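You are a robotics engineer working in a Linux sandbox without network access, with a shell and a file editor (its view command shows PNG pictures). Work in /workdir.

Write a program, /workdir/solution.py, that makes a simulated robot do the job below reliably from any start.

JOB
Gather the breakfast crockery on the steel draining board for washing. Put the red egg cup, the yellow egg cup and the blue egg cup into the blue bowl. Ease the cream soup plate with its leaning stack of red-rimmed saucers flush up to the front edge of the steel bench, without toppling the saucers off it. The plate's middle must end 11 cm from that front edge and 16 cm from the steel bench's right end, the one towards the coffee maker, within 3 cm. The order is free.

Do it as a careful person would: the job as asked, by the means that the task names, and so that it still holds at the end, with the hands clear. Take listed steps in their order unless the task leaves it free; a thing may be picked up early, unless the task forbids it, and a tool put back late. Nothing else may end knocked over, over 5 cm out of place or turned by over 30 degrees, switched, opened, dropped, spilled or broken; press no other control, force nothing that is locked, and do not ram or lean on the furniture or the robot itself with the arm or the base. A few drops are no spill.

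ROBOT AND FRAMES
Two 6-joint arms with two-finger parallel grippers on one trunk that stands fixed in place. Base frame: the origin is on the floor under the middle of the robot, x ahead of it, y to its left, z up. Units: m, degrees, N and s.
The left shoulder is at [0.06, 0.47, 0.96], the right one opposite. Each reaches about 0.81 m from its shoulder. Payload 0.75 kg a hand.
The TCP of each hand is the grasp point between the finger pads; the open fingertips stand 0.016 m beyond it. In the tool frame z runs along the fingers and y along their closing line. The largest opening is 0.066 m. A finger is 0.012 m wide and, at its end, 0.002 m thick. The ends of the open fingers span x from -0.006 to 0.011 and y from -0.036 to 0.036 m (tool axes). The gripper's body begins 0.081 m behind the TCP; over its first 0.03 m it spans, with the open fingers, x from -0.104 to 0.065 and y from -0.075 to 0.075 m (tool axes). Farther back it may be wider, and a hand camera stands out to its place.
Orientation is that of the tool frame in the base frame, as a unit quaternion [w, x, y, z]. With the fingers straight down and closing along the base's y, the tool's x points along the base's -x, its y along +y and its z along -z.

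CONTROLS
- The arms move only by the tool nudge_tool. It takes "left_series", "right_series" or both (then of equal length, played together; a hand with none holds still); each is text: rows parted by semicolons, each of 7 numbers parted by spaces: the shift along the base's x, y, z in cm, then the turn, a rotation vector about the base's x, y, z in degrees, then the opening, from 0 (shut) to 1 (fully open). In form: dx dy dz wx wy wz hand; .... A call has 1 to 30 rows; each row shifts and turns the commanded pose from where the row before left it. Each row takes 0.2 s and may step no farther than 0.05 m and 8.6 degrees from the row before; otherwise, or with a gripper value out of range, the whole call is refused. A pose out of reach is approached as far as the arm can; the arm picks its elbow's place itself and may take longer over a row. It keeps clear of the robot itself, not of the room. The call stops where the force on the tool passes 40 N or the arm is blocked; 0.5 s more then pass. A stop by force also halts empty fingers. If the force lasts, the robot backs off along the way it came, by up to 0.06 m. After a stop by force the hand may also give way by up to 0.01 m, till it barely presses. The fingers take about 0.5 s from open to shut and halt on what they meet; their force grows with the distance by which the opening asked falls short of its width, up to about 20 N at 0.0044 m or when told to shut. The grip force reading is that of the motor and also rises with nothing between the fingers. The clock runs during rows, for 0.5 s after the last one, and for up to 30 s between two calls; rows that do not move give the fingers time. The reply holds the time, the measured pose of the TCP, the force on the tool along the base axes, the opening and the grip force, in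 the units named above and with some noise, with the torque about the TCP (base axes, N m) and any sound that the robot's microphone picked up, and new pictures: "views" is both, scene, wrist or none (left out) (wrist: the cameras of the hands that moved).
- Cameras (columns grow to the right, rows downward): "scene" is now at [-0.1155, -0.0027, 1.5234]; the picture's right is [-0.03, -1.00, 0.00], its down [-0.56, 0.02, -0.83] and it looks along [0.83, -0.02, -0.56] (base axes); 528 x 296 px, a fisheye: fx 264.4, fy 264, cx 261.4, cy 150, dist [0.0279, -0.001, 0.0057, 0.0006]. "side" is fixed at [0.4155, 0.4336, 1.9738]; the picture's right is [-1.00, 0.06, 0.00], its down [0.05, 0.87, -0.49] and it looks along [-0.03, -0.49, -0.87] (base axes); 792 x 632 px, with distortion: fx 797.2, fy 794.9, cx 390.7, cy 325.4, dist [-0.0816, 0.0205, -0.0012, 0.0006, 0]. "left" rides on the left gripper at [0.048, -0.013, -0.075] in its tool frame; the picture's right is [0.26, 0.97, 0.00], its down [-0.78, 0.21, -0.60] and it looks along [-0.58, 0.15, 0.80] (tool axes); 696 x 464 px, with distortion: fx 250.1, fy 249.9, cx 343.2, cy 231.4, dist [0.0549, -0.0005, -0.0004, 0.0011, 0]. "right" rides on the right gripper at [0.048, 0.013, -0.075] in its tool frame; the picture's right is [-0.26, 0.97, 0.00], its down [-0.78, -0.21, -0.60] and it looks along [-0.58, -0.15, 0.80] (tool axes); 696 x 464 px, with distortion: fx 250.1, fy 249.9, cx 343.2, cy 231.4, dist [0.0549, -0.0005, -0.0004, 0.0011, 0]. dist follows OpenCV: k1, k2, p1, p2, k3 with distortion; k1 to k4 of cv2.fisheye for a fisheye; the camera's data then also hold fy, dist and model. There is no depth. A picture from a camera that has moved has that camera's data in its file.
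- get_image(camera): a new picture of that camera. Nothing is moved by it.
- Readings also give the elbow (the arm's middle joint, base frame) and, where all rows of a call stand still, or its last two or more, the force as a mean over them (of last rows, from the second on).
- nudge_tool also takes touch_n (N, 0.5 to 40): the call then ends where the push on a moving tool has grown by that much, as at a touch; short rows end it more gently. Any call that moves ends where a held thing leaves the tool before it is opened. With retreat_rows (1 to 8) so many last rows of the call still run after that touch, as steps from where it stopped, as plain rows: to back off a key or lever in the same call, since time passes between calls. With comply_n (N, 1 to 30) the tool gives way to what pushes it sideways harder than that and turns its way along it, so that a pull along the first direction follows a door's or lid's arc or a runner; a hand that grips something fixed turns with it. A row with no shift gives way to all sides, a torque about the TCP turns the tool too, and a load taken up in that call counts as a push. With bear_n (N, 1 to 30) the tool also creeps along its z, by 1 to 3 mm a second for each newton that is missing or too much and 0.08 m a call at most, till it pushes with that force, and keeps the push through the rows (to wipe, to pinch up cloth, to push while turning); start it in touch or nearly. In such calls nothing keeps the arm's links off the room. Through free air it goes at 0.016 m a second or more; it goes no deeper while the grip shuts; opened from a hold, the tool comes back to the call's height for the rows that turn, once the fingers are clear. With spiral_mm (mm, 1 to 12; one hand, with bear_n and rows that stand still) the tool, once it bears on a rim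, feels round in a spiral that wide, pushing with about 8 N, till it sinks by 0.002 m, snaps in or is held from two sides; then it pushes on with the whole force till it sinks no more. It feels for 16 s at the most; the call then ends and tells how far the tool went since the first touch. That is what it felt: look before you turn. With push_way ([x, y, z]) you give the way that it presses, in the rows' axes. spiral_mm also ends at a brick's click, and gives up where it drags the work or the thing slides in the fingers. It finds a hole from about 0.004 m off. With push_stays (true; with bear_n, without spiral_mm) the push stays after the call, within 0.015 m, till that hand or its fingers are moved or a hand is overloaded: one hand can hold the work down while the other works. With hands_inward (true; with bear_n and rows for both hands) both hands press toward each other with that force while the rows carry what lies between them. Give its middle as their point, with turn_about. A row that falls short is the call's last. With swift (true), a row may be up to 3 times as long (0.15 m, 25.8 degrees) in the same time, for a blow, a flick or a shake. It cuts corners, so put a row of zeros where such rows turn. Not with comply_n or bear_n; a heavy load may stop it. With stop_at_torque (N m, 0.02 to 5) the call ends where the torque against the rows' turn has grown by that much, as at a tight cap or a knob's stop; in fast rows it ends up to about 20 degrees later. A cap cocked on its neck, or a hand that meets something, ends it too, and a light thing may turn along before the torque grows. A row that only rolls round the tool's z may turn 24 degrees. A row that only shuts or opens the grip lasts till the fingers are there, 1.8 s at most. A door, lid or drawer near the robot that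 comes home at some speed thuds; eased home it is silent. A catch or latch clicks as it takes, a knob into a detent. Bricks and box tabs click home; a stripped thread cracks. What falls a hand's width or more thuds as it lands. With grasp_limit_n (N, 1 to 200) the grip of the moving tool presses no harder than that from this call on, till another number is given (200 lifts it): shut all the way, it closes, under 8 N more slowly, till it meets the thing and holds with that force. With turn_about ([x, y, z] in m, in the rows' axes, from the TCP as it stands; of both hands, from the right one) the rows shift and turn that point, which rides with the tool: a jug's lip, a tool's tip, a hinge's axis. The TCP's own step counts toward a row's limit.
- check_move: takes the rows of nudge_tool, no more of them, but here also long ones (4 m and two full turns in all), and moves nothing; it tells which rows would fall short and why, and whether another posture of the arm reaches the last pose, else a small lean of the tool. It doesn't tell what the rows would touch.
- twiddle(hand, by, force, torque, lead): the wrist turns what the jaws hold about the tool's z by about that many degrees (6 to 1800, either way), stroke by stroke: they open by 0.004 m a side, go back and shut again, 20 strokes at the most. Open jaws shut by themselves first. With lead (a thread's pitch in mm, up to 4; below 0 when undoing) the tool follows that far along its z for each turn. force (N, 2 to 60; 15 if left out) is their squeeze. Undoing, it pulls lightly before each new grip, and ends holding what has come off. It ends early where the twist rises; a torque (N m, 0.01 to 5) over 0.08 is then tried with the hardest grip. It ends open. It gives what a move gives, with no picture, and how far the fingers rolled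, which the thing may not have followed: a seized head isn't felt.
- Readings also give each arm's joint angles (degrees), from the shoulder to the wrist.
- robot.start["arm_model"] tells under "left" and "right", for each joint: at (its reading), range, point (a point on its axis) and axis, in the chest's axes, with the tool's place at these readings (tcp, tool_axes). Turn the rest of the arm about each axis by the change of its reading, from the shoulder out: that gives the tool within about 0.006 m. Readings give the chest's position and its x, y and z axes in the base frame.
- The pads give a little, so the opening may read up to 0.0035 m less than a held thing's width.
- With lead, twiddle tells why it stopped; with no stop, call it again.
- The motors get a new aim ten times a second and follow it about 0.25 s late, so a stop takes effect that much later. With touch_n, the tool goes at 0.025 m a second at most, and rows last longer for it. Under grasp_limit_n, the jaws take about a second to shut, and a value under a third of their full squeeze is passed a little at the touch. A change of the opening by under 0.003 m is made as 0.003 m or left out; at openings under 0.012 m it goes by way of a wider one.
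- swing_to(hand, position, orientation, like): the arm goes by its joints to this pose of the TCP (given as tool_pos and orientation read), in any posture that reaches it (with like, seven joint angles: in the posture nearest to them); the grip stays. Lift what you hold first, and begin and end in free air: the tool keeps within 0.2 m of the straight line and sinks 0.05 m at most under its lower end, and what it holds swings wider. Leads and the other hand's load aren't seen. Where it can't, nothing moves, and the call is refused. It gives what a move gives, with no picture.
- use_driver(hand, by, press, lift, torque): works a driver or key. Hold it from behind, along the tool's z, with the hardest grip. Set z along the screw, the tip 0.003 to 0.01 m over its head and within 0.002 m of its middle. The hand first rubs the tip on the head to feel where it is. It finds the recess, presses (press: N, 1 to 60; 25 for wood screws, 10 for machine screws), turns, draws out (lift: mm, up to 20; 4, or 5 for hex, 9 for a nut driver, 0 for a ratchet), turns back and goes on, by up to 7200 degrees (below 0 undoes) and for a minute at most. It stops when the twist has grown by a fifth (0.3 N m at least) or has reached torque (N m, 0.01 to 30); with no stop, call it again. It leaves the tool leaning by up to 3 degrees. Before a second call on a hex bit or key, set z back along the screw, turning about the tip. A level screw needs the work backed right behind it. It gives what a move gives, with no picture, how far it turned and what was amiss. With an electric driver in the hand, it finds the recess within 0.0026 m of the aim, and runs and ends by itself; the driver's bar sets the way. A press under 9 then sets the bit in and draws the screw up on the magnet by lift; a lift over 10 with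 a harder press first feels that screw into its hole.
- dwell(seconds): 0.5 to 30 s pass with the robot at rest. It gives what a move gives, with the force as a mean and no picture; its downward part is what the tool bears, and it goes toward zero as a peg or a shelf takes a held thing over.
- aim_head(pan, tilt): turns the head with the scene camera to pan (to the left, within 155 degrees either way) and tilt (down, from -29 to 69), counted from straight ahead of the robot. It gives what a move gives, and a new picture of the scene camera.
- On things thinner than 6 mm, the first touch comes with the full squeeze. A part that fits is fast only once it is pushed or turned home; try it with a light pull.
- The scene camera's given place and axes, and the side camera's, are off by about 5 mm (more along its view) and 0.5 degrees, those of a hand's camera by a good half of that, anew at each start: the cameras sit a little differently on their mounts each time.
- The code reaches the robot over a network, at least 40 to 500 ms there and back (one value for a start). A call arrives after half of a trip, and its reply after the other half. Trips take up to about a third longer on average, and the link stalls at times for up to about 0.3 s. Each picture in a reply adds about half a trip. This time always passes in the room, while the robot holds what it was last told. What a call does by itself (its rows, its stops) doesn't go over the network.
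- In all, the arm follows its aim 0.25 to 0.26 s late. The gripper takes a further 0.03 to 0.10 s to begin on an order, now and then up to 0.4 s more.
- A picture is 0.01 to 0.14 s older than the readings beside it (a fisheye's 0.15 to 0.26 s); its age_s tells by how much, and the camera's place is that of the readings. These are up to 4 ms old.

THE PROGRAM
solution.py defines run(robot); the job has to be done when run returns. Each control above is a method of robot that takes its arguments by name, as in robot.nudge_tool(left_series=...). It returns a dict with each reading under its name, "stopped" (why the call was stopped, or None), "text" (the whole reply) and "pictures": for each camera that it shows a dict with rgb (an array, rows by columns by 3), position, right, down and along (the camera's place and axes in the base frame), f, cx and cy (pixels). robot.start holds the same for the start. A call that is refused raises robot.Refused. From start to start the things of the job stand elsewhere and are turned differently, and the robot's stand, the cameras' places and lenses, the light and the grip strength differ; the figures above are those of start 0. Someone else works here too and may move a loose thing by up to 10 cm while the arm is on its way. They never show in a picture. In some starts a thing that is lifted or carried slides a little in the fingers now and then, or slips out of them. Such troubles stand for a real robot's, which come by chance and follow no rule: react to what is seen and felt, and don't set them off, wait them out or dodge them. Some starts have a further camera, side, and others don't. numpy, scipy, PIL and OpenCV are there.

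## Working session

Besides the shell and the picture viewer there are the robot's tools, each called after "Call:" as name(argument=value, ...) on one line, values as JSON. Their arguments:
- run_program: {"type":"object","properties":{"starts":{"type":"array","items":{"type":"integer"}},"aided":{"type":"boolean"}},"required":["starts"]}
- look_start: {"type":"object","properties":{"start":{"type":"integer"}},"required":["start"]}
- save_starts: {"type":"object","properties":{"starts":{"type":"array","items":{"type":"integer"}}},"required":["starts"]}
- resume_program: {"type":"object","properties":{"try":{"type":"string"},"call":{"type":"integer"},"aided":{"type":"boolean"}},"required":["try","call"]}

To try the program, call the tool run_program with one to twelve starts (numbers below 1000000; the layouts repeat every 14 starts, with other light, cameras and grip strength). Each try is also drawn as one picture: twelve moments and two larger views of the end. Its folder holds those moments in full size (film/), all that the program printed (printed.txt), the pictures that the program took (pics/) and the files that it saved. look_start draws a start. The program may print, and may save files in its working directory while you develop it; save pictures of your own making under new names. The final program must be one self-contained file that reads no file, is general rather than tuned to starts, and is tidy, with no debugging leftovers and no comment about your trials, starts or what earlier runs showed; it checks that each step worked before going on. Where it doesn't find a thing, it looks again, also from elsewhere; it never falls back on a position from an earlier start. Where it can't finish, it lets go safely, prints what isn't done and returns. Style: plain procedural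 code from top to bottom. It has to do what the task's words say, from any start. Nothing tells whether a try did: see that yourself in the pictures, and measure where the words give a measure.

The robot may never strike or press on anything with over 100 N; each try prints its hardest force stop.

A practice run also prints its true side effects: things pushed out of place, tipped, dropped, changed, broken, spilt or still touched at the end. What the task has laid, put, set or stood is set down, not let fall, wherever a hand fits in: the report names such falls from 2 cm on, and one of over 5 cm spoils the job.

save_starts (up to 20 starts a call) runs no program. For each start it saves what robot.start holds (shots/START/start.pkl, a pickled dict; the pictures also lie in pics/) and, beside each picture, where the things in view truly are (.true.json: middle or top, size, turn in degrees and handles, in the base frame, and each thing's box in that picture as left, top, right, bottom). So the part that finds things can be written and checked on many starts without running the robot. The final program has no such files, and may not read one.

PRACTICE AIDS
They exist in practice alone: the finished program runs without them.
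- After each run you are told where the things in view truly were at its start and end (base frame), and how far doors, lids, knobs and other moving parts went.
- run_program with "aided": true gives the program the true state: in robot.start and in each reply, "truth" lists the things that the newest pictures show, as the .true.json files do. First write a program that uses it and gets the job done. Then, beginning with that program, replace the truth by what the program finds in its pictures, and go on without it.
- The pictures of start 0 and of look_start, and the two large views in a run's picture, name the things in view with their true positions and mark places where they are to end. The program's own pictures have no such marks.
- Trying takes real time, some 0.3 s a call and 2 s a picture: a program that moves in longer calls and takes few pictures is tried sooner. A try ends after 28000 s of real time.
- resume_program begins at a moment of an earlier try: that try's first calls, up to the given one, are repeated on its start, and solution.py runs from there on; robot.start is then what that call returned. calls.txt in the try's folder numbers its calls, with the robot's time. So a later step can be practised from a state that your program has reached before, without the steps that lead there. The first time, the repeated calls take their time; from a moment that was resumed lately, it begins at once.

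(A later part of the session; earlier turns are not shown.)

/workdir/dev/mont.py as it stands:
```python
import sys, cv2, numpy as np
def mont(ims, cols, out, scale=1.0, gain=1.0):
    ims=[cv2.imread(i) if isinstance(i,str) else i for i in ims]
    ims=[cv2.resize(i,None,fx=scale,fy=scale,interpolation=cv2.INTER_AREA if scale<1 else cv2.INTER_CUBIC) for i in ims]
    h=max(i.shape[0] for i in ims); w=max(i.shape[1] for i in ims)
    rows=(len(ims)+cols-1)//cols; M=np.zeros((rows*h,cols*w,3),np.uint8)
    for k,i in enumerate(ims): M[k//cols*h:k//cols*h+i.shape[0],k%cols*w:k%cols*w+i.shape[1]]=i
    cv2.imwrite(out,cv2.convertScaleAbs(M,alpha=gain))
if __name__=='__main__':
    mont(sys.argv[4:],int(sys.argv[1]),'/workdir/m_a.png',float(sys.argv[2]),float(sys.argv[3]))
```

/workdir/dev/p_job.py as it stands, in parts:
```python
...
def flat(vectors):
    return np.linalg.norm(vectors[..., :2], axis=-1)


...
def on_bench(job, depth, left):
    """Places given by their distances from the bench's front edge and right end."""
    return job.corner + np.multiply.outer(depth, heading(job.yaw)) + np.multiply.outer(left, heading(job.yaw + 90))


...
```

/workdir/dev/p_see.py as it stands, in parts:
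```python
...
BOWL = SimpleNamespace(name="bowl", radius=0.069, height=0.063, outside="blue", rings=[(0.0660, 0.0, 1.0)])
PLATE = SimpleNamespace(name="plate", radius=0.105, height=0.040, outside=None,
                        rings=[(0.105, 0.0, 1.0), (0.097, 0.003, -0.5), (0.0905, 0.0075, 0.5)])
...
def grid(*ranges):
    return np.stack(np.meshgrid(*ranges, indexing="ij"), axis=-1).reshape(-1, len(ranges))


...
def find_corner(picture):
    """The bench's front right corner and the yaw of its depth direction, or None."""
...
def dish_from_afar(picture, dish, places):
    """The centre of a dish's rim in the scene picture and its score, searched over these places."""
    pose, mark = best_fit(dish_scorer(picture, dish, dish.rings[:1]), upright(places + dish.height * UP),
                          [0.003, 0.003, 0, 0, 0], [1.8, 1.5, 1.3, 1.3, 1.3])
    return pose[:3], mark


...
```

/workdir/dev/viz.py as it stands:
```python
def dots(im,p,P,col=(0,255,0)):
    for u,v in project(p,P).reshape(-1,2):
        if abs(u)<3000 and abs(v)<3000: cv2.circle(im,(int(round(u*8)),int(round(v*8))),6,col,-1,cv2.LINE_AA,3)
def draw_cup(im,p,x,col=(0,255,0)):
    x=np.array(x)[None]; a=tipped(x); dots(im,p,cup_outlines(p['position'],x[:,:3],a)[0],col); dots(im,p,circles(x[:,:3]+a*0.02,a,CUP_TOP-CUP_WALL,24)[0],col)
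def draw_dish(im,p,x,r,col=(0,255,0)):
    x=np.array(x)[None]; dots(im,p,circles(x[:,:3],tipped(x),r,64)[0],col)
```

Call:
run_program(starts=[0,1,2,4,6,9], aided=true)

```text
start 0: the program ran to its end; ended at 202 s after 149 calls; force stops 0; side effects: none; picture: runs/010_start0/film.png
truly, at the start (base frame, m): egg cup middle [0.399, -0.258, 0.92], turned -163.0 degrees; bowl middle [0.56, 0.074, 0.932], turned 163.0 degrees; egg cup middle [0.41, 0.062, 0.92], turned 26.0 degrees; egg cup middle [0.445, -0.05, 0.92], turned -105.0 degrees; soup plate middle [0.6, -0.15, 0.92], turned -90.0 degrees; steel draining board top [0.55, -0.08, 0.9], turned -90.0 degrees; coffee maker switch middle [0.524, -0.386, 1.01], turned to -0.0 degrees (shut 0.0, open 24.0); saucer middle [0.605, -0.161, 0.925], turned -90.0 degrees; saucer middle [0.6, -0.156, 0.916], turned -90.0 degrees; small jar middle [0.43, -0.378, 0.851], turned -90.0 degrees
truly, at the end (base frame, m): egg cup middle [0.533, 0.099, 0.964], turned -169.0 degrees; bowl middle [0.557, 0.068, 0.932], turned 161.0 degrees; egg cup middle [0.566, 0.08, 0.926], turned 29.0 degrees; egg cup middle [0.533, 0.055, 0.934], turned -127.0 degrees; soup plate middle [0.6, -0.15, 0.92], turned -90.0 degrees; steel draining board top [0.55, -0.08, 0.9], turned -90.0 degrees; filter holder middle [0.444, -0.571, 1.15], turned -116.0 degrees; coffee maker water arm with the filter lid middle [0.465, -0.55, 1.228], turned to 0.0 degrees (shut 0.0, open 75.0); coffee maker switch middle [0.524, -0.386, 1.01], turned to -0.0 degrees (shut 0.0, open 24.0); coffee jug middle [0.446, -0.578, 1.024], turned -104.0 degrees; small jar middle [0.43, -0.378, 0.851], turned -90.0 degrees; coffee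 maker middle [0.504, -0.505, 1.076], turned -136.0 degrees; dishwasher power button middle [0.346, -0.383, 0.757], slid to -0.0 (shut 0.0, open 0.004); dishwasher start button middle [0.346, -0.455, 0.757], slid to -0.0 (shut 0.0, open 0.004)
truly, parts that move: coffee maker switch turns from 0 (shut) to 24 (open) degrees: -0 at the start, -0 to -0 on the way, -0 at the end; coffee maker water arm with the filter lid turns from 0 (shut) to 75 (open) degrees: 0 at the start, 0 to 0 on the way, 0 at the end; dishwasher power button slides from 0 (shut) to 4 (open) mm: -0 at the start, -0 to -0 on the way, -0 at the end; dishwasher start button slides from 0 (shut) to 4 (open) mm: -0 at the start, -0 to -0 on the way, -0 at the end; pull-out bread board slides from 0 (shut) to 320 (open) mm: 0 at the start, 0 to 0 on the way, 0 at the end; top sink bench drawer slides from 0 (shut) to 380 (open) mm: 0 at the start, 0 to 0 on the way, 0 at the end; second sink bench drawer slides from 0 (shut) to 380 (open) mm: 0 at the start, 0 to 0 on the way, 0 at the end
Setback: the bench with the plate and the bowl is not to be seen
Setback: the bench with the plate and the bowl is not to be seen
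Setback: the bench with the plate and the bowl is not to be seen
Setback: the bench with the plate and the bowl is not to be seen
Setback: the bench with the plate and the bowl is not to be seen
Setback: the bench with the plate and the bowl is not to be seen

start 1: the program ran to its end; ended at 284 s after 218 calls; force stops 0; side effects: egg cup was dropped, not set down; egg cup was let fall 29 cm into its place; picture: runs/010_start1/film.png
truly, at the start (base frame, m): egg cup middle [0.371, -0.266, 0.92], turned 87.0 degrees; bowl middle [0.55, 0.053, 0.932], turned 93.0 degrees; egg cup middle [0.406, 0.029, 0.92], turned -52.0 degrees; egg cup middle [0.382, -0.047, 0.92], turned -101.0 degrees; soup plate middle [0.55, -0.15, 0.92], turned -90.0 degrees; steel draining board top [0.5, -0.08, 0.9], turned -90.0 degrees; coffee maker switch middle [0.474, -0.386, 1.01], turned to -0.0 degrees (shut 0.0, open 24.0); coffee maker water arm with the filter lid middle [0.415, -0.55, 1.228], turned to 0.0 degrees (shut 0.0, open 75.0); filter holder middle [0.394, -0.571, 1.15], turned -116.0 degrees; saucer middle [0.555, -0.161, 0.925], turned -90.0 degrees; coffee maker middle [0.454, -0.505, 1.076], turned -136.0 degrees; saucer middle [0.55, -0.156, 0.916], turned -90.0 degrees; small jar middle [0.38, -0.378, 0.851], turned -90.0 degrees; coffee jug middle [0.396, -0.578, 1.024], turned -104.0 degrees; coffee maker tank lid middle [0.576, -0.488, 1.274], turned to 100.0 degrees (shut 0.0, open 105.0); pull-out bread board middle [0.541, -0.097, 0.836], slid to 0.0 (shut 0.0, open 0.32)
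truly, at the end (base frame, m): egg cup middle [0.552, 0.04, 0.952], turned 41.0 degrees; bowl middle [0.55, 0.07, 0.932], turned 98.0 degrees; egg cup middle [0.557, 0.083, 0.924], turned -61.0 degrees; egg cup middle [0.534, 0.391, 0.767], turned -88.0 degrees; soup plate middle [0.55, -0.15, 0.92], turned -90.0 degrees; steel draining board top [0.5, -0.08, 0.9], turned -90.0 degrees; filter holder middle [0.394, -0.571, 1.15], turned -116.0 degrees; coffee maker water arm with the filter lid middle [0.415, -0.55, 1.228], turned to 0.0 degrees (shut 0.0, open 75.0); coffee maker switch middle [0.474, -0.386, 1.01], turned to -0.0 degrees (shut 0.0, open 24.0); coffee jug middle [0.396, -0.578, 1.024], turned -104.0 degrees; small jar middle [0.38, -0.378, 0.851], turned -90.0 degrees; coffee maker middle [0.454, -0.505, 1.076], turned -136.0 degrees; dishwasher power button middle [0.296, -0.383, 0.757], slid to -0.0 (shut 0.0, open 0.004); dishwasher start button middle [0.296, -0.455, 0.757], slid to -0.0 (shut 0.0, open 0.004)
truly, parts that move: coffee maker switch turns from 0 (shut) to 24 (open) degrees: -0 at the start, -0 to -0 on the way, -0 at the end; coffee maker water arm with the filter lid turns from 0 (shut) to 75 (open) degrees: 0 at the start, 0 to 0 on the way, 0 at the end; coffee maker tank lid turns from 0 (shut) to 105 (open) degrees: 100 at the start, 100 to 100 on the way, 100 at the end; pull-out bread board slides from 0 (shut) to 320 (open) mm: 0 at the start, 0 to 0 on the way, 0 at the end; dishwasher power button slides from 0 (shut) to 4 (open) mm: -0 at the start, -0 to -0 on the way, -0 at the end; dishwasher start button slides from 0 (shut) to 4 (open) mm: -0 at the start, -0 to -0 on the way, -0 at the end; top sink bench drawer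 slides from 0 (shut) to 380 (open) mm: 0 at the start, 0 to 0 on the way, 0 at the end; second sink bench drawer slides from 0 (shut) to 380 (open) mm: 0 at the start, 0 to 0 on the way, 0 at the end
Setback: the bench with the plate and the bowl is not to be seen
Setback: the bench with the plate and the bowl is not to be seen
Setback: the bench with the plate and the bowl is not to be seen
Setback: the bench with the plate and the bowl is not to be seen
Setback: the bench with the plate and the bowl is not to be seen
Setback: the bench with the plate and the bowl is not to be seen

start 2: the program ran to its end; ended at 124 s after 83 calls; force stops 0; side effects: none; picture: runs/010_start2/film.png
truly, at the start (base frame, m): egg cup middle [0.305, -0.252, 0.92], turned -79.0 degrees; bowl middle [0.515, 0.069, 0.932], turned -11.0 degrees; egg cup middle [0.357, 0.001, 0.92], turned 97.0 degrees; egg cup middle [0.279, -0.037, 0.92], turned 149.0 degrees; soup plate middle [0.5, -0.15, 0.92], turned -90.0 degrees; steel draining board top [0.45, -0.08, 0.9], turned -90.0 degrees; coffee maker switch middle [0.424, -0.386, 1.01], turned to -0.0 degrees (shut 0.0, open 24.0); saucer middle [0.505, -0.161, 0.925], turned -90.0 degrees; saucer middle [0.5, -0.156, 0.916], turned -90.0 degrees; coffee maker middle [0.404, -0.505, 1.076], turned -136.0 degrees; small jar middle [0.33, -0.378, 0.851], turned -90.0 degrees; pull-out bread board middle [0.491, -0.096, 0.836], slid to 0.0 (shut 0.0, open 0.32); coffee maker water arm with the filter lid middle [0.365, -0.55, 1.228], turned to 0.0 degrees (shut 0.0, open 75.0); filter holder middle [0.344, -0.571, 1.15], turned -116.0 degrees; coffee maker tank lid middle [0.526, -0.488, 1.274], turned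 to 100.0 degrees (shut 0.0, open 105.0); tap spout middle [0.694, 0.367, 1.187], turned to 18.0 degrees (shut -50.0, open 50.0)
truly, at the end (base frame, m): egg cup middle [0.305, -0.252, 0.92], turned -79.0 degrees; bowl middle [0.517, 0.07, 0.932], turned -11.0 degrees; egg cup middle [0.357, 0.001, 0.92], turned 97.0 degrees; egg cup middle [0.527, 0.079, 0.924], turned 177.0 degrees; soup plate middle [0.5, -0.15, 0.92], turned -90.0 degrees; steel draining board top [0.45, -0.08, 0.9], turned -90.0 degrees; filter holder middle [0.344, -0.571, 1.15], turned -116.0 degrees; coffee maker switch middle [0.424, -0.386, 1.01], turned to -0.0 degrees (shut 0.0, open 24.0); coffee maker water arm with the filter lid middle [0.365, -0.55, 1.228], turned to 0.0 degrees (shut 0.0, open 75.0); coffee jug middle [0.346, -0.578, 1.024], turned -104.0 degrees; coffee maker middle [0.404, -0.505, 1.076], turned -136.0 degrees; small jar middle [0.33, -0.378, 0.851], turned -90.0 degrees; dishwasher power button middle [0.246, -0.383, 0.757], slid to -0.0 (shut 0.0, open 0.004); coffee maker tank lid middle [0.526, -0.488, 1.274], turned to 100.0 degrees (shut 0.0, open 105.0); dishwasher start button middle [0.246, -0.455, 0.757], slid to -0.0 (shut 0.0, open 0.004); kettle switch middle [0.318, -0.482, 1.536], turned to 0.0 degrees (shut 0.0, open 14.0)
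truly, parts that move: coffee maker switch turns from 0 (shut) to 24 (open) degrees: -0 at the start, -0 to -0 on the way, -0 at the end; pull-out bread board slides from 0 (shut) to 320 (open) mm: 0 at the start, 0 to 0 on the way, 0 at the end; coffee maker water arm with the filter lid turns from 0 (shut) to 75 (open) degrees: 0 at the start, 0 to 0 on the way, 0 at the end; coffee maker tank lid turns from 0 (shut) to 105 (open) degrees: 100 at the start, 100 to 100 on the way, 100 at the end; tap spout turns from -50 (shut) to 50 (open) degrees: 18 at the start, 18 to 18 on the way, 18 at the end; dishwasher power button slides from 0 (shut) to 4 (open) mm: -0 at the start, -0 to -0 on the way, -0 at the end; dishwasher start button slides from 0 (shut) to 4 (open) mm: -0 at the start, -0 to -0 on the way, -0 at the end; top sink bench drawer slides from 0 (shut) to 380 (open) mm: 0 at the start, 0 to 0 on the way, 0 at the end
Setback: the bench with the plate and the bowl is not to be seen
Setback: the bench with the plate and the bowl is not to be seen
Setback: the bench with the plate and the bowl is not to be seen
Setback: the bench with the plate and the bowl is not to be seen
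Setback: the bench with the plate and the bowl is not to be seen
Setback: the bench with the plate and the bowl is not to be seen
Setback: the bench with the plate and the bowl is not to be seen
Setback: the bench with the plate and the bowl is not to be seen
Setback: the bench with the plate and the bowl is not to be seen

start 4: the program ran to its end; ended at 482 s after 288 calls; force stops 2, the hardest at 40 N; side effects: bowl was pushed out of place; picture: runs/010_start4/film.png
truly, at the start (base frame, m): egg cup middle [0.426, -0.251, 0.92], turned 109.0 degrees; bowl middle [0.645, 0.075, 0.932], turned 11.0 degrees; egg cup middle [0.52, 0.086, 0.92], turned -15.0 degrees; egg cup middle [0.38, -0.041, 0.92], turned -153.0 degrees; soup plate middle [0.6, -0.15, 0.92], turned -90.0 degrees; steel draining board top [0.55, -0.08, 0.9], turned -90.0 degrees; coffee maker switch middle [0.524, -0.386, 1.01], turned to -0.0 degrees (shut 0.0, open 24.0); small jar middle [0.43, -0.378, 0.851], turned -90.0 degrees; filter holder middle [0.444, -0.571, 1.15], turned -116.0 degrees; coffee maker middle [0.504, -0.505, 1.076], turned -136.0 degrees; saucer middle [0.605, -0.161, 0.925], turned -90.0 degrees; coffee maker water arm with the filter lid middle [0.465, -0.55, 1.228], turned to 0.0 degrees (shut 0.0, open 75.0); saucer middle [0.6, -0.156, 0.916], turned -90.0 degrees; coffee jug middle [0.446, -0.578, 1.024], turned -104.0 degrees; dishwasher power button middle [0.346, -0.383, 0.757], slid to -0.0 (shut 0.0, open 0.004); pull-out bread board middle [0.591, -0.096, 0.836], slid to 0.0 (shut 0.0, open 0.32)
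truly, at the end (base frame, m): egg cup middle [0.426, -0.251, 0.92], turned 109.0 degrees; bowl middle [0.408, 0.026, 0.932], turned 14.0 degrees; egg cup middle [0.356, -0.035, 0.922], turned -146.0 degrees; egg cup middle [0.396, 0.019, 0.924], turned -155.0 degrees; soup plate middle [0.6, -0.15, 0.92], turned -90.0 degrees; steel draining board top [0.55, -0.08, 0.9], turned -90.0 degrees; filter holder middle [0.444, -0.571, 1.15], turned -116.0 degrees; coffee maker water arm with the filter lid middle [0.465, -0.55, 1.228], turned to 0.0 degrees (shut 0.0, open 75.0); coffee maker switch middle [0.524, -0.386, 1.01], turned to -0.0 degrees (shut 0.0, open 24.0); coffee jug middle [0.446, -0.578, 1.024], turned -104.0 degrees; small jar middle [0.43, -0.378, 0.851], turned -90.0 degrees; coffee maker middle [0.504, -0.505, 1.076], turned -136.0 degrees; dishwasher power button middle [0.346, -0.383, 0.757], slid to -0.0 (shut 0.0, open 0.004); dishwasher start button middle [0.346, -0.455, 0.757], slid to -0.0 (shut 0.0, open 0.004)
truly, parts that move: coffee maker switch turns from 0 (shut) to 24 (open) degrees: -0 at the start, -0 to -0 on the way, -0 at the end; coffee maker water arm with the filter lid turns from 0 (shut) to 75 (open) degrees: 0 at the start, 0 to 0 on the way, 0 at the end; dishwasher power button slides from 0 (shut) to 4 (open) mm: -0 at the start, -0 to -0 on the way, -0 at the end; pull-out bread board slides from 0 (shut) to 320 (open) mm: 0 at the start, 0 to 0 on the way, 0 at the end; dishwasher start button slides from 0 (shut) to 4 (open) mm: -0 at the start, -0 to -0 on the way, -0 at the end; top sink bench drawer slides from 0 (shut) to 380 (open) mm: 0 at the start, 0 to 0 on the way, 0 at the end; second sink bench drawer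 slides from 0 (shut) to 380 (open) mm: 0 at the start, 0 to 0 on the way, 0 at the end
STOP left 28.2 stopped in row 6 (left hand): the held thing left the tool; the commanded pose is now the measured one
Setback: the red egg cup slipped out of the fingers
Setback: the yellow egg cup is out of reach
Setback: the bowl does not keep its place
STOP left 260.7 stopped in row 2 (left hand): the force on the tool passed its limit at 40 N (the readings are from after the stop); the commanded pose is now the measured one
Setback: the bowl does not keep its place
Setback: the bowl does not keep its place
STOP left 420.4 stopped in row 3 (left hand): the force on the tool passed its limit at 40 N (the readings are from after the stop); the commanded pose is now the measured one
Setback: the bench with the plate and the bowl is not to be seen
Setback: the bench with the plate and the bowl is not to be seen
Setback: the bench with the plate and the bowl is not to be seen
Setback: the bench with the plate and the bowl is not to be seen
Setback: the bench with the plate and the bowl is not to be seen

start 6: the program ran to its end; ended at 796 s after 531 calls; force stops 0; side effects: none; picture: runs/010_start6/film.png
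truly, at the start (base frame, m): egg cup middle [0.414, -0.16, 0.92], turned -127.0 degrees; bowl middle [0.588, 0.014, 0.932], turned 141.0 degrees; egg cup middle [0.43, 0.026, 0.92], turned -71.0 degrees; egg cup middle [0.406, -0.072, 0.92], turned 74.0 degrees; soup plate middle [0.6, -0.2, 0.92], turned -90.0 degrees; steel draining board top [0.55, -0.13, 0.9], turned -90.0 degrees; coffee maker switch middle [0.524, -0.436, 1.01], turned to -0.0 degrees (shut 0.0, open 24.0); saucer middle [0.605, -0.211, 0.925], turned -90.0 degrees; saucer middle [0.6, -0.206, 0.916], turned -90.0 degrees; small jar middle [0.43, -0.428, 0.851], turned -90.0 degrees; coffee maker middle [0.504, -0.555, 1.076], turned -136.0 degrees; filter holder middle [0.444, -0.621, 1.15], turned -116.0 degrees; coffee maker water arm with the filter lid middle [0.465, -0.6, 1.228], turned to 0.0 degrees (shut 0.0, open 75.0); pull-out bread board middle [0.591, -0.147, 0.836], slid to 0.0 (shut 0.0, open 0.32)
truly, at the end (base frame, m): egg cup middle [0.414, -0.16, 0.92], turned -127.0 degrees; bowl middle [0.603, 0.018, 0.932], turned 138.0 degrees; egg cup middle [0.463, 0.002, 0.92], turned -80.0 degrees; egg cup middle [0.406, -0.072, 0.92], turned 74.0 degrees; soup plate middle [0.6, -0.2, 0.92], turned -90.0 degrees; steel draining board top [0.55, -0.13, 0.9], turned -90.0 degrees; filter holder middle [0.444, -0.621, 1.15], turned -116.0 degrees; coffee maker switch middle [0.524, -0.436, 1.01], turned to -0.0 degrees (shut 0.0, open 24.0); coffee maker water arm with the filter lid middle [0.465, -0.6, 1.228], turned to 0.0 degrees (shut 0.0, open 75.0); small jar middle [0.43, -0.428, 0.851], turned -90.0 degrees; coffee jug middle [0.446, -0.628, 1.024], turned -104.0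 degrees; coffee maker middle [0.504, -0.555, 1.076], turned -136.0 degrees; dishwasher power button middle [0.346, -0.433, 0.757], slid to -0.0 (shut 0.0, open 0.004)
truly, parts that move: coffee maker switch turns from 0 (shut) to 24 (open) degrees: -0 at the start, -0 to -0 on the way, -0 at the end; coffee maker water arm with the filter lid turns from 0 (shut) to 75 (open) degrees: 0 at the start, 0 to 0 on the way, 0 at the end; pull-out bread board slides from 0 (shut) to 320 (open) mm: 0 at the start, 0 to 0 on the way, 0 at the end; dishwasher power button slides from 0 (shut) to 4 (open) mm: -0 at the start, -0 to -0 on the way, -0 at the end; top sink bench drawer slides from 0 (shut) to 380 (open) mm: 0 at the start, 0 to 0 on the way, 0 at the end; second sink bench drawer slides from 0 (shut) to 380 (open) mm: 0 at the start, 0 to 0 on the way, 0 at the end
Setback: the red egg cup is not where it was
Setback: the bowl does not keep its place
Setback: the bowl does not keep its place
Setback: the bowl does not keep its place
Setback: the bowl does not keep its place
Setback: the bowl does not keep its place
Setback: the red egg cup is out of reach
Setback: the bowl does not keep its place
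Setback: the bowl does not keep its place
Setback: the bowl does not keep its place

start 9: the program ran to its end; ended at 157 s after 125 calls; force stops 0; side effects: none; picture: runs/010_start9/film.png
truly, at the start (base frame, m): egg cup middle [0.337, -0.098, 0.92], turned -121.0 degrees; bowl middle [0.529, 0.15, 0.932], turned 93.0 degrees; egg cup middle [0.381, 0.192, 0.92], turned -17.0 degrees; egg cup middle [0.397, -0.003, 0.92], turned 26.0 degrees; soup plate middle [0.55, -0.05, 0.92], turned -90.0 degrees; steel draining board top [0.5, 0.02, 0.9], turned -90.0 degrees; coffee maker switch middle [0.474, -0.286, 1.01], turned to -0.0 degrees (shut 0.0, open 24.0); saucer middle [0.555, -0.061, 0.925], turned -90.0 degrees; saucer middle [0.55, -0.056, 0.916], turned -90.0 degrees; small jar middle [0.38, -0.278, 0.851], turned -90.0 degrees; coffee maker middle [0.454, -0.405, 1.076], turned -136.0 degrees; filter holder middle [0.394, -0.471, 1.15], turned -116.0 degrees; coffee maker water arm with the filter lid middle [0.415, -0.45, 1.228], turned to 0.0 degrees (shut 0.0, open 75.0); coffee jug middle [0.396, -0.478, 1.024], turned -104.0 degrees; pull-out bread board middle [0.541, 0.004, 0.836], slid to 0.0 (shut 0.0, open 0.32); dishwasher power button middle [0.296, -0.283, 0.757], slid to -0.0 (shut 0.0, open 0.004)
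truly, at the end (base frame, m): egg cup middle [0.495, 0.179, 0.964], turned -96.0 degrees; bowl middle [0.527, 0.152, 0.932], turned 98.0 degrees; egg cup middle [0.519, 0.166, 0.926], turned -3.0 degrees; egg cup middle [0.54, 0.125, 0.938], turned 52.0 degrees; soup plate middle [0.55, -0.05, 0.92], turned -90.0 degrees; steel draining board top [0.5, 0.02, 0.9], turned -90.0 degrees; filter holder middle [0.394, -0.471, 1.15], turned -116.0 degrees; coffee maker water arm with the filter lid middle [0.415, -0.45, 1.228], turned to 0.0 degrees (shut 0.0, open 75.0); coffee jug middle [0.396, -0.478, 1.024], turned -104.0 degrees; coffee maker switch middle [0.474, -0.286, 1.01], turned to -0.0 degrees (shut 0.0, open 24.0); coffee maker middle [0.454, -0.405, 1.076], turned -136.0 degrees; dishwasher start button middle [0.296, -0.355, 0.757], slid to -0.0 (shut 0.0, open 0.004); dishwasher power button middle [0.296, -0.283, 0.757], slid to -0.0 (shut 0.0, open 0.004); coffee maker tank lid middle [0.576, -0.388, 1.274], turned to 100.0 degrees (shut 0.0, open 105.0); kettle switch middle [0.368, -0.382, 1.536], turned to 0.0 degrees (shut 0.0, open 14.0); plastic lid middle [0.435, -0.605, 0.926], turned -90.0 degrees
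truly, parts that move: coffee maker switch turns from 0 (shut) to 24 (open) degrees: -0 at the start, -0 to -0 on the way, -0 at the end; coffee maker water arm with the filter lid turns from 0 (shut) to 75 (open) degrees: 0 at the start, 0 to 0 on the way, 0 at the end; pull-out bread board slides from 0 (shut) to 320 (open) mm: 0 at the start, 0 to 0 on the way, 0 at the end; dishwasher power button slides from 0 (shut) to 4 (open) mm: -0 at the start, -0 to -0 on the way, -0 at the end; coffee maker tank lid turns from 0 (shut) to 105 (open) degrees: 100 at the start, 100 to 100 on the way, 100 at the end; dishwasher start button slides from 0 (shut) to 4 (open) mm: -0 at the start, -0 to -0 on the way, -0 at the end; kettle switch turns from 0 (shut) to 14 (open) degrees: 0 at the start, 0 to 0 on the way, 0 at the end; top sink bench drawer slides from 0 (shut) to 380 (open) mm: 0 at the start, 0 to 0 on the way, 0 at the end
Setback: the bench with the plate and the bowl is not to be seen
Setback: the bench with the plate and the bowl is not to be seen
Setback: the bench with the plate and the bowl is not to be seen
Setback: the bench with the plate and the bowl is not to be seen
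Setback: the bench with the plate and the bowl is not to be seen
Setback: the bench with the plate and the bowl is not to be seen
Setback: the bench with the plate and the bowl is not to be seen
```

```bash
cd /workdir/dev; for s in 0 1 2 9; do echo == $s; grep -n 'scene [TF]' ../runs/010_start$s/verbose.txt | head -8 | cut -c1-200; done
cat > t16.py <<'E'
import sys
exec(open('p_head.py').read()+open('p_move.py').read()+open('p_see.py').read()+open('p_job.py').read()+open('viz.py').read())
import pickle,glob
from mont import mont
np.set_printoptions(precision=0,suppress=True,linewidth=160)
ims=[]
for run in sys.argv[1:]:
    L=pickle.load(open(f'../runs/{run}/log.pkl','rb')); S=[(k,l) for k,l in enumerate(L) if l['cam']=='scene'][:7]
    for k,l in S:
        p=l['pic']; f=find_corner(p)
        if f is None: print(run,k,'no corner'); continue
        job=SimpleNamespace(corner=f[0],yaw=f[1]); places=on_bench(job,*grid(np.arange(0.015,0.44,0.006),np.arange(0.015,0.50,0.006)).T); out=[]
        for dish in (PLATE,BOWL):
            rim,m=dish_from_afar(p,dish,places); out+=[rim[:2]*1000,round(float(m),2)]; places=places[flat(places-rim)>dish.radius+0.008]
        print(run,k,f[0][:2]*1000,f[1],*out)
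    ims.append(cv2.resize(cv2.convertScaleAbs(S[-1][1]['pic']['rgb'][20:200,130:400,::-1],alpha=1.5),None,fx=2.6,fy=2.6,interpolation=cv2.INTER_CUBIC))
mont(ims,2,'/workdir/m_a.png',1)
E
python t16.py 010_start0 010_start1 010_start2 010_start9
```

```text
== 0
4:  scene True [ 348 -308] {'plate': [615, -156], 'bowl': [576, 72], 'red': [421, 59], 'yellow': [458, -54], 'blue': [410, -266]} [0.62, 0.72, 0.75] set() way [-157    8]
49:  scene True [ 352 -310] {'plate': [615, -157], 'bowl': [576, 72], 'yellow': [457, -54], 'blue': [410, -266]} [0.1, 0.75, 0.76] {'red'} way [-154    8]
92:  scene True [ 347 -308] {'plate': [615, -157], 'bowl': [569, 65], 'blue': [410, -266]} [0.06, 0.21, 0.76] {'yellow', 'red'} way [-158    9]
127:  scene True [ 347 -308] {'plate': [615, -156], 'bowl': [570, 65], 'blue': [428, 2]} [0.06, 0.18, 0.65] {'yellow', 'red'} way [-158    8]
163:  scene False [ 347 -308] {'plate': [615, -156], 'bowl': [557, 60]} [0.06, 0.18, 0.65] {'blue', 'yellow', 'red'} way 
165:  scene False [ 347 -310] {'plate': [614, -158], 'bowl': [557, 60]} [0.06, 0.18, 0.65] {'blue', 'yellow', 'red'} way 
167:  scene False [ 346 -306] {'plate': [613, -155], 'bowl': [557, 60]} [0.06, 0.18, 0.65] {'blue', 'yellow', 'red'} way 
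169:  scene False [ 348 -308] {'plate': [614, -156], 'bowl': [557, 60]} [0.06, 0.18, 0.65] {'blue', 'yellow', 'red'} way 
== 1
4:  scene True [ 295 -308] {'plate': [557, -153], 'bowl': [557, 50], 'red': [412, 26], 'yellow': [389, -49], 'blue': [379, -274]} [0.61, 0.74, 0.75] set() way [-154    6]
50:  scene False [ 295 -309] {'plate': [557, -153], 'bowl': [567, 67], 'yellow': [389, -49], 'blue': [379, -274]} [0.61, 0.74, 0.75] {'red'} way 
52:  scene True [ 297 -309] {'plate': [556, -152], 'bowl': [566, 61], 'yellow': [388, -49], 'blue': [378, -272]} [0.12, 0.73, 0.79] {'red'} way [-151    5]
102:  scene False [ 298 -310] {'plate': [557, -153], 'bowl': [558, 67], 'blue': [378, -272]} [0.12, 0.73, 0.79] {'red'} way 
104:  scene False [ 293 -307] {'plate': [556, -153], 'bowl': [558, 67], 'blue': [378, -272]} [0.12, 0.73, 0.79] {'red'} way 
106:  scene False [ 298 -310] {'plate': [560, -155], 'bowl': [558, 67], 'blue': [378, -272]} [0.12, 0.73, 0.79] {'red'} way 
108:  scene False [ 295 -309] {'plate': [558, -154], 'bowl': [558, 67], 'blue': [378, -272]} [0.12, 0.73, 0.79] {'red'} way 
110:  scene True [ 296 -309] {'plate': [556, -153], 'bowl': [555, 62], 'blue': [378, -273]} [0.08, 0.14, 0.76] {'red'} way [-153    6]
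== 2
4:  scene True [ 242 -293] {'plate': [502, -145], 'bowl': [519, 74], 'red': [362, 5], 'yellow': [283, -33], 'blue': [307, -248]} [0.65, 0.86, 0.81] set() way [-150   12]
43:  scene False [ 242 -293] {'plate': [502, -145], 'bowl': [518, 73], 'red': [362, 5], 'blue': [307, -248]} [0.65, 0.86, 0.81] {'yellow'} way 
45:  scene False [ 242 -294] {'plate': [503, -147], 'bowl': [518, 73], 'red': [362, 5], 'blue': [307, -248]} [0.65, 0.86, 0.81] {'yellow'} way 
47:  scene False [ 239 -292] {'plate': [501, -144], 'bowl': [518, 73], 'red': [362, 5], 'blue': [307, -248]} [0.65, 0.86, 0.81] {'yellow'} way 
49:  scene False [ 241 -293] {'plate': [502, -145], 'bowl': [518, 73], 'red': [362, 5], 'blue': [307, -248]} [0.65, 0.86, 0.81] {'yellow'} way 
51:  scene False [ 243 -294] {'plate': [503, -147], 'bowl': [518, 73], 'red': [362, 5], 'blue': [307, -248]} [0.65, 0.86, 0.81] {'yellow'} way 
53:  scene False [ 240 -292] {'plate': [501, -144], 'bowl': [518, 73], 'red': [362, 5], 'blue': [307, -248]} [0.65, 0.86, 0.81] {'yellow'} way 
55:  scene False [ 241 -293] {'plate': [502, -145], 'bowl': [518, 73], 'red': [362, 5], 'blue': [307, -248]} [0.65, 0.86, 0.81] {'yellow'} way 
== 9
4:  scene True [ 297 -205] {'plate': [562, -53], 'bowl': [541, 148], 'red': [391, 192], 'yellow': [408, -4], 'blue': [346, -101]} [0.73, 0.69, 0.73] set() way [-155    8]
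40:  scene True [ 296 -205] {'plate': [560, -53], 'bowl': [543, 150], 'yellow': [407, -5], 'blue': [345, -101]} [0.12, 0.67, 0.77] {'red'} way [-154    8]
82:  scene True [ 300 -206] {'plate': [560, -53], 'bowl': [544, 152], 'blue': [345, -101]} [0.03, 0.09, 0.76] {'red', 'yellow'} way [-152    8]
120:  scene False [ 296 -204] {'plate': [560, -53], 'bowl': [534, 150]} [0.03, 0.09, 0.76] {'red', 'yellow', 'blue'} way 
122:  scene False [ 295 -205] {'plate': [559, -54], 'bowl': [534, 150]} [0.03, 0.09, 0.76] {'red', 'yellow', 'blue'} way 
124:  scene False [ 297 -203] {'plate': [561, -51], 'bowl': [534, 150]} [0.03, 0.09, 0.76] {'red', 'yellow', 'blue'} way 
126:  scene False [ 299 -207] {'plate': [560, -54], 'bowl': [534, 150]} [0.03, 0.09, 0.76] {'red', 'yellow', 'blue'} way 
128:  scene False [ 296 -205] {'plate': [559, -55], 'bowl': [534, 150]} [0.03, 0.09, 0.76] {'red', 'yellow', 'blue'} way 
010_start0 0 [ 348. -308.] 0.0 [ 615. -156.] 0.41 [576.  72.] 0.48
010_start0 9 [ 352. -310.] 0.5 [ 615. -157.] 0.42 [576.  72.] 0.33
010_start0 18 [ 347. -308.] 0.0 [ 615. -157.] 0.41 [569.  65.] 0.29
010_start0 25 [ 347. -308.] 0.0 [ 615. -156.] 0.41 [570.  65.] 0.29
010_start0 33 [ 347. -308.] 0.0 [ 615. -156.] 0.41 [571.  62.] 0.19
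010_start0 34 [ 347. -310.] 0.0 [ 614. -158.] 0.42 [572.  61.] 0.24
010_start0 35 [ 346. -306.] 0.0 [ 613. -155.] 0.44 [570.  63.] 0.2
010_start1 0 [ 295. -308.] 0.5 [ 557. -153.] 0.46 [557.  50.] 0.32
010_start1 8 [ 295. -309.] 0.5 [ 557. -153.] 0.46 [567.  62.] 0.22
010_start1 9 [ 297. -309.] 1.0 [ 556. -152.] 0.54 [566.  61.] 0.25
010_start1 19 [ 298. -310.] 1.0 [ 557. -153.] 0.47 [557.  62.] 0.24
010_start1 20 [ 293. -307.] 0.5 [ 556. -153.] 0.53 [555.  63.] 0.25
010_start1 21 [ 298. -310.] 0.5 [ 560. -155.] 0.42 [560.  63.] 0.2
010_start1 22 [ 295. -309.] 0.5 [ 558. -154.] 0.49 [557.  62.] 0.23
010_start2 0 [ 242. -293.] 0.0 [ 502. -145.] 0.71 [519.  74.] 0.33
010_start2 8 [ 242. -293.] 0.0 [ 502. -145.] 0.71 [519.  76.] 0.21
010_start2 9 [ 242. -294.] 0.0 [ 503. -147.] 0.72 [520.  74.] 0.23
010_start2 10 [ 239. -292.] 0.0 [ 501. -144.] 0.74 [516.  77.] 0.19
010_start2 11 [ 241. -293.] 0.0 [ 502. -145.] 0.71 [519.  75.] 0.2
010_start2 12 [ 243. -294.] 0.0 [ 503. -147.] 0.71 [520.  74.] 0.23
010_start2 13 [ 240. -292.] 0.0 [ 501. -144.] 0.74 [516.  77.] 0.2
010_start9 0 [ 297. -205.] 0.0 [562. -53.] 0.5 [541. 148.] 0.38
010_start9 8 [ 296. -205.] 0.0 [560. -53.] 0.49 [543. 150.] 0.26
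010_start9 16 [ 300. -206.] 0.5 [560. -53.] 0.48 [544. 152.] 0.25
010_start9 24 [ 296. -204.] 0.0 [560. -53.] 0.47 [544. 151.] 0.18
010_start9 25 [ 295. -205.] 0.0 [559. -54.] 0.54 [536. 146.] 0.18
010_start9 26 [ 297. -203.] 0.0 [561. -51.] 0.49 [551. 157.] 0.19
010_start9 27 [ 299. -207.] 0.5 [560. -54.] 0.48 [546. 151.] 0.18
```

View /workdir/m_a.png

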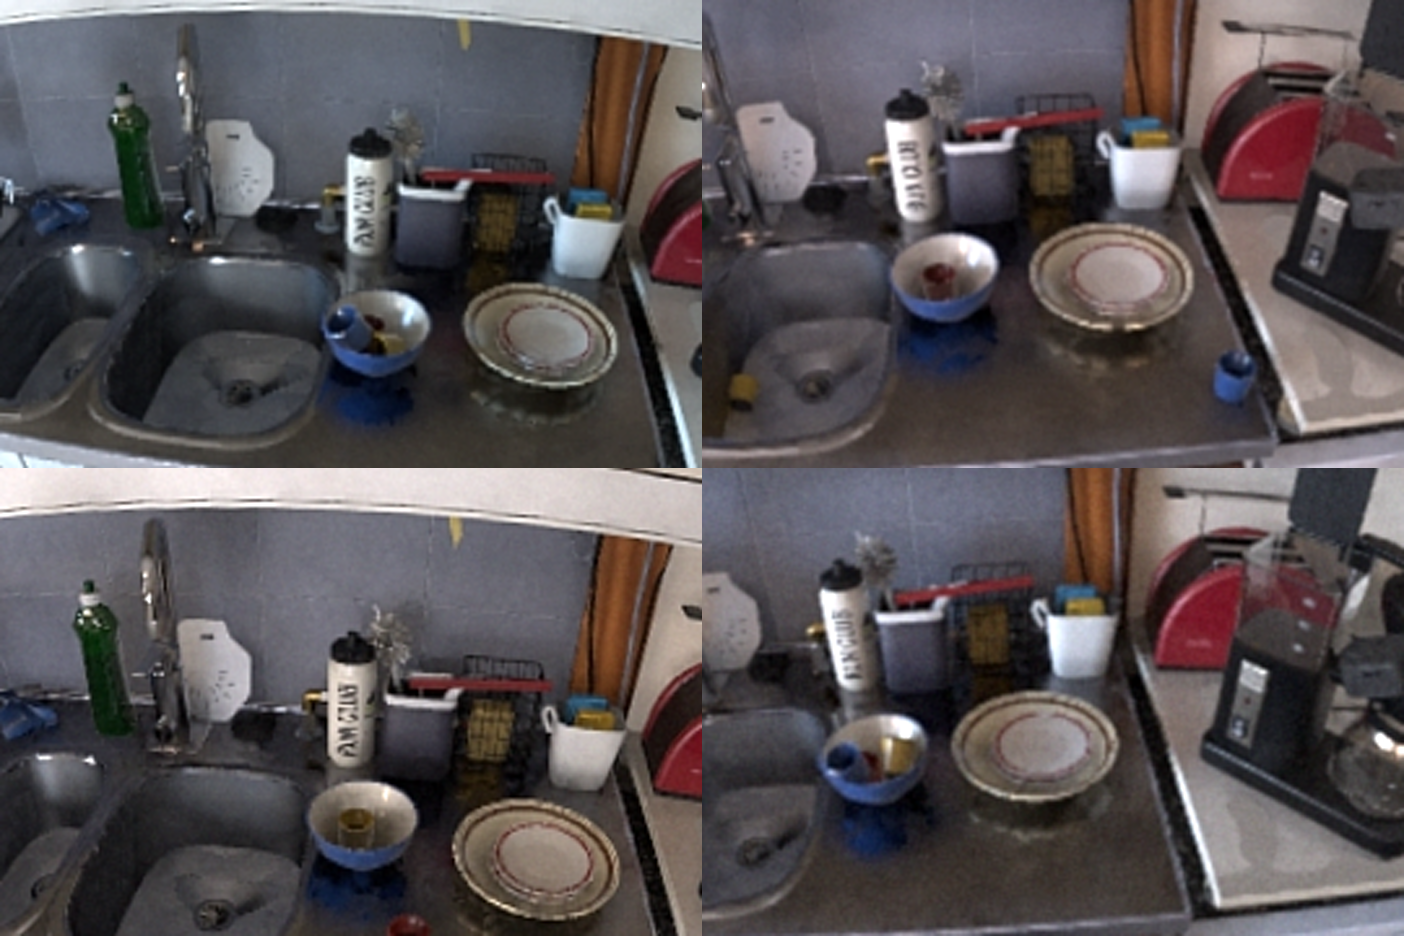

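```bash
cd /workdir/dev; cat > c.sh <<'E'
#!/bin/bash
# condensed log, lines a..b
sed -n "$2,$3p" /workdir/runs/$1/verbose.txt | grep -v 'to \[ 220  420\|to \[ 170 -330' | sed 's/sa\?u\[[^]]*\]\(\/[0-9]*\)\?//g;s/sou\[[^]]*\]//;s/  */ /g;s/\[ /[/g' | cut -c1-170
E
chmod +x c.sh; ./c.sh 010_start1 5 101
```

```text
pick_cup left red 35
 l t12 to [381 65 1036] tilt35 err [0 -1 -10] F14 w66.1 
 l t13 to [381 65 1036] tilt35 err [1 -2 -8] F7 w66.1 
 look 1 left egg[371 -266 920] bow[550 53 932] egg[406 29 920] egg[382 -47 920] 
 camera left [-2 0 -5]
 cup red [408 32 917] [-2. -1.] 0.99 err [2 3 -3]
 l t14 to [392 52 983] tilt35 err [-2 3 -1] F6 w66.1 
 l t15 to [392 52 983] tilt35 err [-1 1 -5] F16 w66.1 
 l t16 to [392 52 983] tilt35 err [-1 -1 1] F9 w66.1 
 look 2 left egg[371 -266 920] bow[550 53 932] egg[406 29 920] egg[382 -47 920] 
 camera left [-2 1 -5]
 cup red [405 27 916] [-2. -2.] 0.94 err [-1 -2 -4]
 l t18 to [405 27 932] tilt35 err [1 2 -4] F15 w66.1 
 l t19 to [405 27 932] tilt35 err [0 -2 0] F8 w66.1 
 look 3 left egg[371 -266 920] bow[550 53 932] egg[406 29 920] egg[382 -47 920] 
 cup red [402 24 917] [-2. -2.] 0.77 err [-4 -5 -3]
set_in_bowl left
 l t23 to [389 46 1020] tilt35 err [2 -5 1] F9 w42.9 
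 l t25 to [534 69 1030] tilt35 err [2 -1 0] F24 w42.9 
 look 4 left egg[371 -266 920] bow[550 53 932] egg[536 73 1018] egg[382 -47 920] 
 dish bowl [551 52 957] 0.57 err [1 -1 -6]
 cup red [536 69 1015] [-1. -3.] 0.75 err [0 -4 -3]
 l t27 to [567 66 1020] tilt35 err [1 -2 -4] F29 w42.9 
 l t28 to [567 66 1020] tilt35 err [2 -1 -4] F34 w42.9 
 l t28 to [567 66 1020] tilt35 err [1 0 3] F30 w42.9 
 look 5 left egg[371 -266 920] bow[550 53 932] egg[569 72 1012]/1 egg[382 -47 920] 
 dish bowl [553 50 956] 0.60 err [3 -3 -8]
 cup red [568 67 1008] [-1. -2.] 0.79 err [-1 -5 -4]
 l t32 to [577 57 950] tilt35 err [-5 1 1] F10 w42.9 
 l t33 to [577 57 950] tilt35 err [-3 -1 -5] F25 w42.9 
 l t33 to [577 57 950] tilt35 err [-1 -1 -5] F15 w42.9 
 l t34 to [577 57 950] tilt35 err [0 1 -4] F31 w42.9 
 look 6 left egg[371 -266 920] bow[561 58 932] egg[579 65 935]/1 egg[382 -47 920] 
 dish bowl [557 68 959] 0.27 err [-4 10 -4]
 dish bowl [562 51 957] 0.31 err [1 -7 -7]
let_go left
 l t38 to [560 72 1020] tilt35 err [4 -2 2] F9 w55.1 
 l t39 to [509 96 1070] tilt35 err [3 2 7] F24 w55.1 
 look 7 left egg[371 -266 920] bow[563 63 932] egg[574 68 924] egg[382 -47 920] 
 camera left [-2 0 -5]
 dish bowl [567 67 956] 0.77 err [4 4 -7]
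 mouth red [581 73 916] [-3. -2.] 1.38 err [7 5 -8]
 look 8 scene egg[371 -266 920] bow[563 63 932] egg[574 68 924] egg[382 -47 920] 
 scene False [295 -309] {'plate': [557, -153], 'bowl': [567, 67], 'yellow': [389, -49], 'blue': [379, -274]} [0.61, 0.74, 0.75] {'red'} way 
 look 9 scene egg[371 -266 920] bow[563 63 932] egg[574 68 924] egg[382 -47 920] 
 scene True [297 -309] {'plate': [556, -152], 'bowl': [566, 61], 'yellow': [388, -49], 'blue': [378, -272]} [0.12, 0.73, 0.79] {'red'} way [-151 5]
pick_cup left yellow 35
 l t56 to [362 -6 1036] tilt35 err [-1 1 -14] F17 w66.1 
 l t56 to [362 -6 1036] tilt35 err [0 -3 -7] F8 w66.1 
 look 10 left egg[371 -266 920] bow[563 63 932] egg[574 68 924] egg[382 -47 920] 
 camera left [-2 0 -4]
 cup yellow [385 -45 915] [-2. -1.] 1.07 err [3 2 -5]
 l t58 to [372 -24 981] tilt35 err [-2 1 -1] F7 w66.1 
 look 11 left egg[371 -266 920] bow[563 63 932] egg[574 68 924] egg[359 -99 920] 
 camera left [-2 0 -5]
 cup yellow [360 -102 911] [-2. -2.] 0.98 err [1 -3 -9]
 l t60 to [364 -13 1020] tilt35 err [1 -1 0] F9 w66.1 
 l t61 to [337 -58 1027] tilt35 err [1 0 -3] F19 w66.1 
 look 12 left egg[371 -266 920] bow[563 63 932] egg[574 68 924] egg[359 -99 920] 
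 cup yellow [363 -97 915] [-2. -1.] 1.07 err [4 2 -5]
 l t63 to [351 -75 981] tilt35 err [-1 1 -3] F20 w66.1 
 l t64 to [351 -75 981] tilt35 err [1 -1 -1] F14 w66.1 
 look 13 left egg[371 -266 920] bow[563 63 932] egg[574 68 924] egg[359 -99 920] 
 cup yellow [359 -101 915] [-2. -1.] 1.07 err [0 -2 -5]
 l t66 to [359 -101 931] tilt35 err [0 2 -3] F20 w66.1 
 l t66 to [359 -101 931] tilt35 err [1 -1 0] F24 w66.1 
 look 14 left egg[371 -266 920] bow[563 63 932] egg[574 68 924] egg[359 -99 920] 
 cup yellow [355 -103 916] [-2. -2.] 0.89 err [-4 -4 -4]
set_in_bowl left
 l t70 to [347 -79 1020] tilt35 err [2 -3 3] F8 w42.6 
 l t73 to [542 80 1030] tilt35 err [-1 0 2] F24 w42.6 
 look 15 left egg[371 -266 920] bow[563 63 932] egg[574 68 924] egg[541 85 1021] 
 dish bowl [564 61 957] 0.58 err [1 -2 -6]
 cup yellow [541 80 1017] [-1. -2.] 0.85 err [0 -5 -4]
 l t76 to [543 38 1020] tilt35 err [1 0 -1] F29 w42.6 
 look 16 left egg[371 -266 920] bow[563 63 932] egg[574 68 924] egg[544 44 1006]/1 
 dish bowl [563 61 959] 0.60 err [0 -2 -4]
 cup yellow [544 40 1003] [-1. -3.] 0.86 err [0 -4 -3]
 l t79 to [548 32 960] tilt35 err [0 -3 15] F20 w42.3 
 l t80 to [548 32 960] tilt35 err [-1 -4 14] F19 w42.0 
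 l t81 to [548 32 960] tilt35 err [0 -3 14] F22 w42.0 
 l t82 to [548 32 960] tilt35 err [-1 -2 13] F26 w42.0 
 look 17 left egg[371 -266 920] bow[563 63 932] egg[573 68 924]/1 egg[548 38 963]/2 
 dish bowl [556 64 961] 0.32 err [-7 1 -2]
let_go left
 l t86 to [532 54 1020] tilt33 err [0 1 -21] F8 w53.9 
 l t87 to [532 54 1020] tilt33 err [-1 1 0] F8 w53.9 
 l t88 to [502 108 1070] tilt35 err [0 -2 3] F23 w53.9 
 look 18 left egg[371 -266 920] bow[553 64 932] egg[561 73 924] egg[534 391 767]/86 
 dish bowl [558 67 955] 0.72 err [5 3 -9]
 mouth red [568 77 916] [-2. -2.] 1.46 err [7 4 -8]
 mouth yellow [606 24 963] [3. 12.] 0.27 err [45 -49 39]
 look 19 scene egg[371 -266 920] bow[553 64 932] egg[561 73 924] egg[534 391 767]/86 
```

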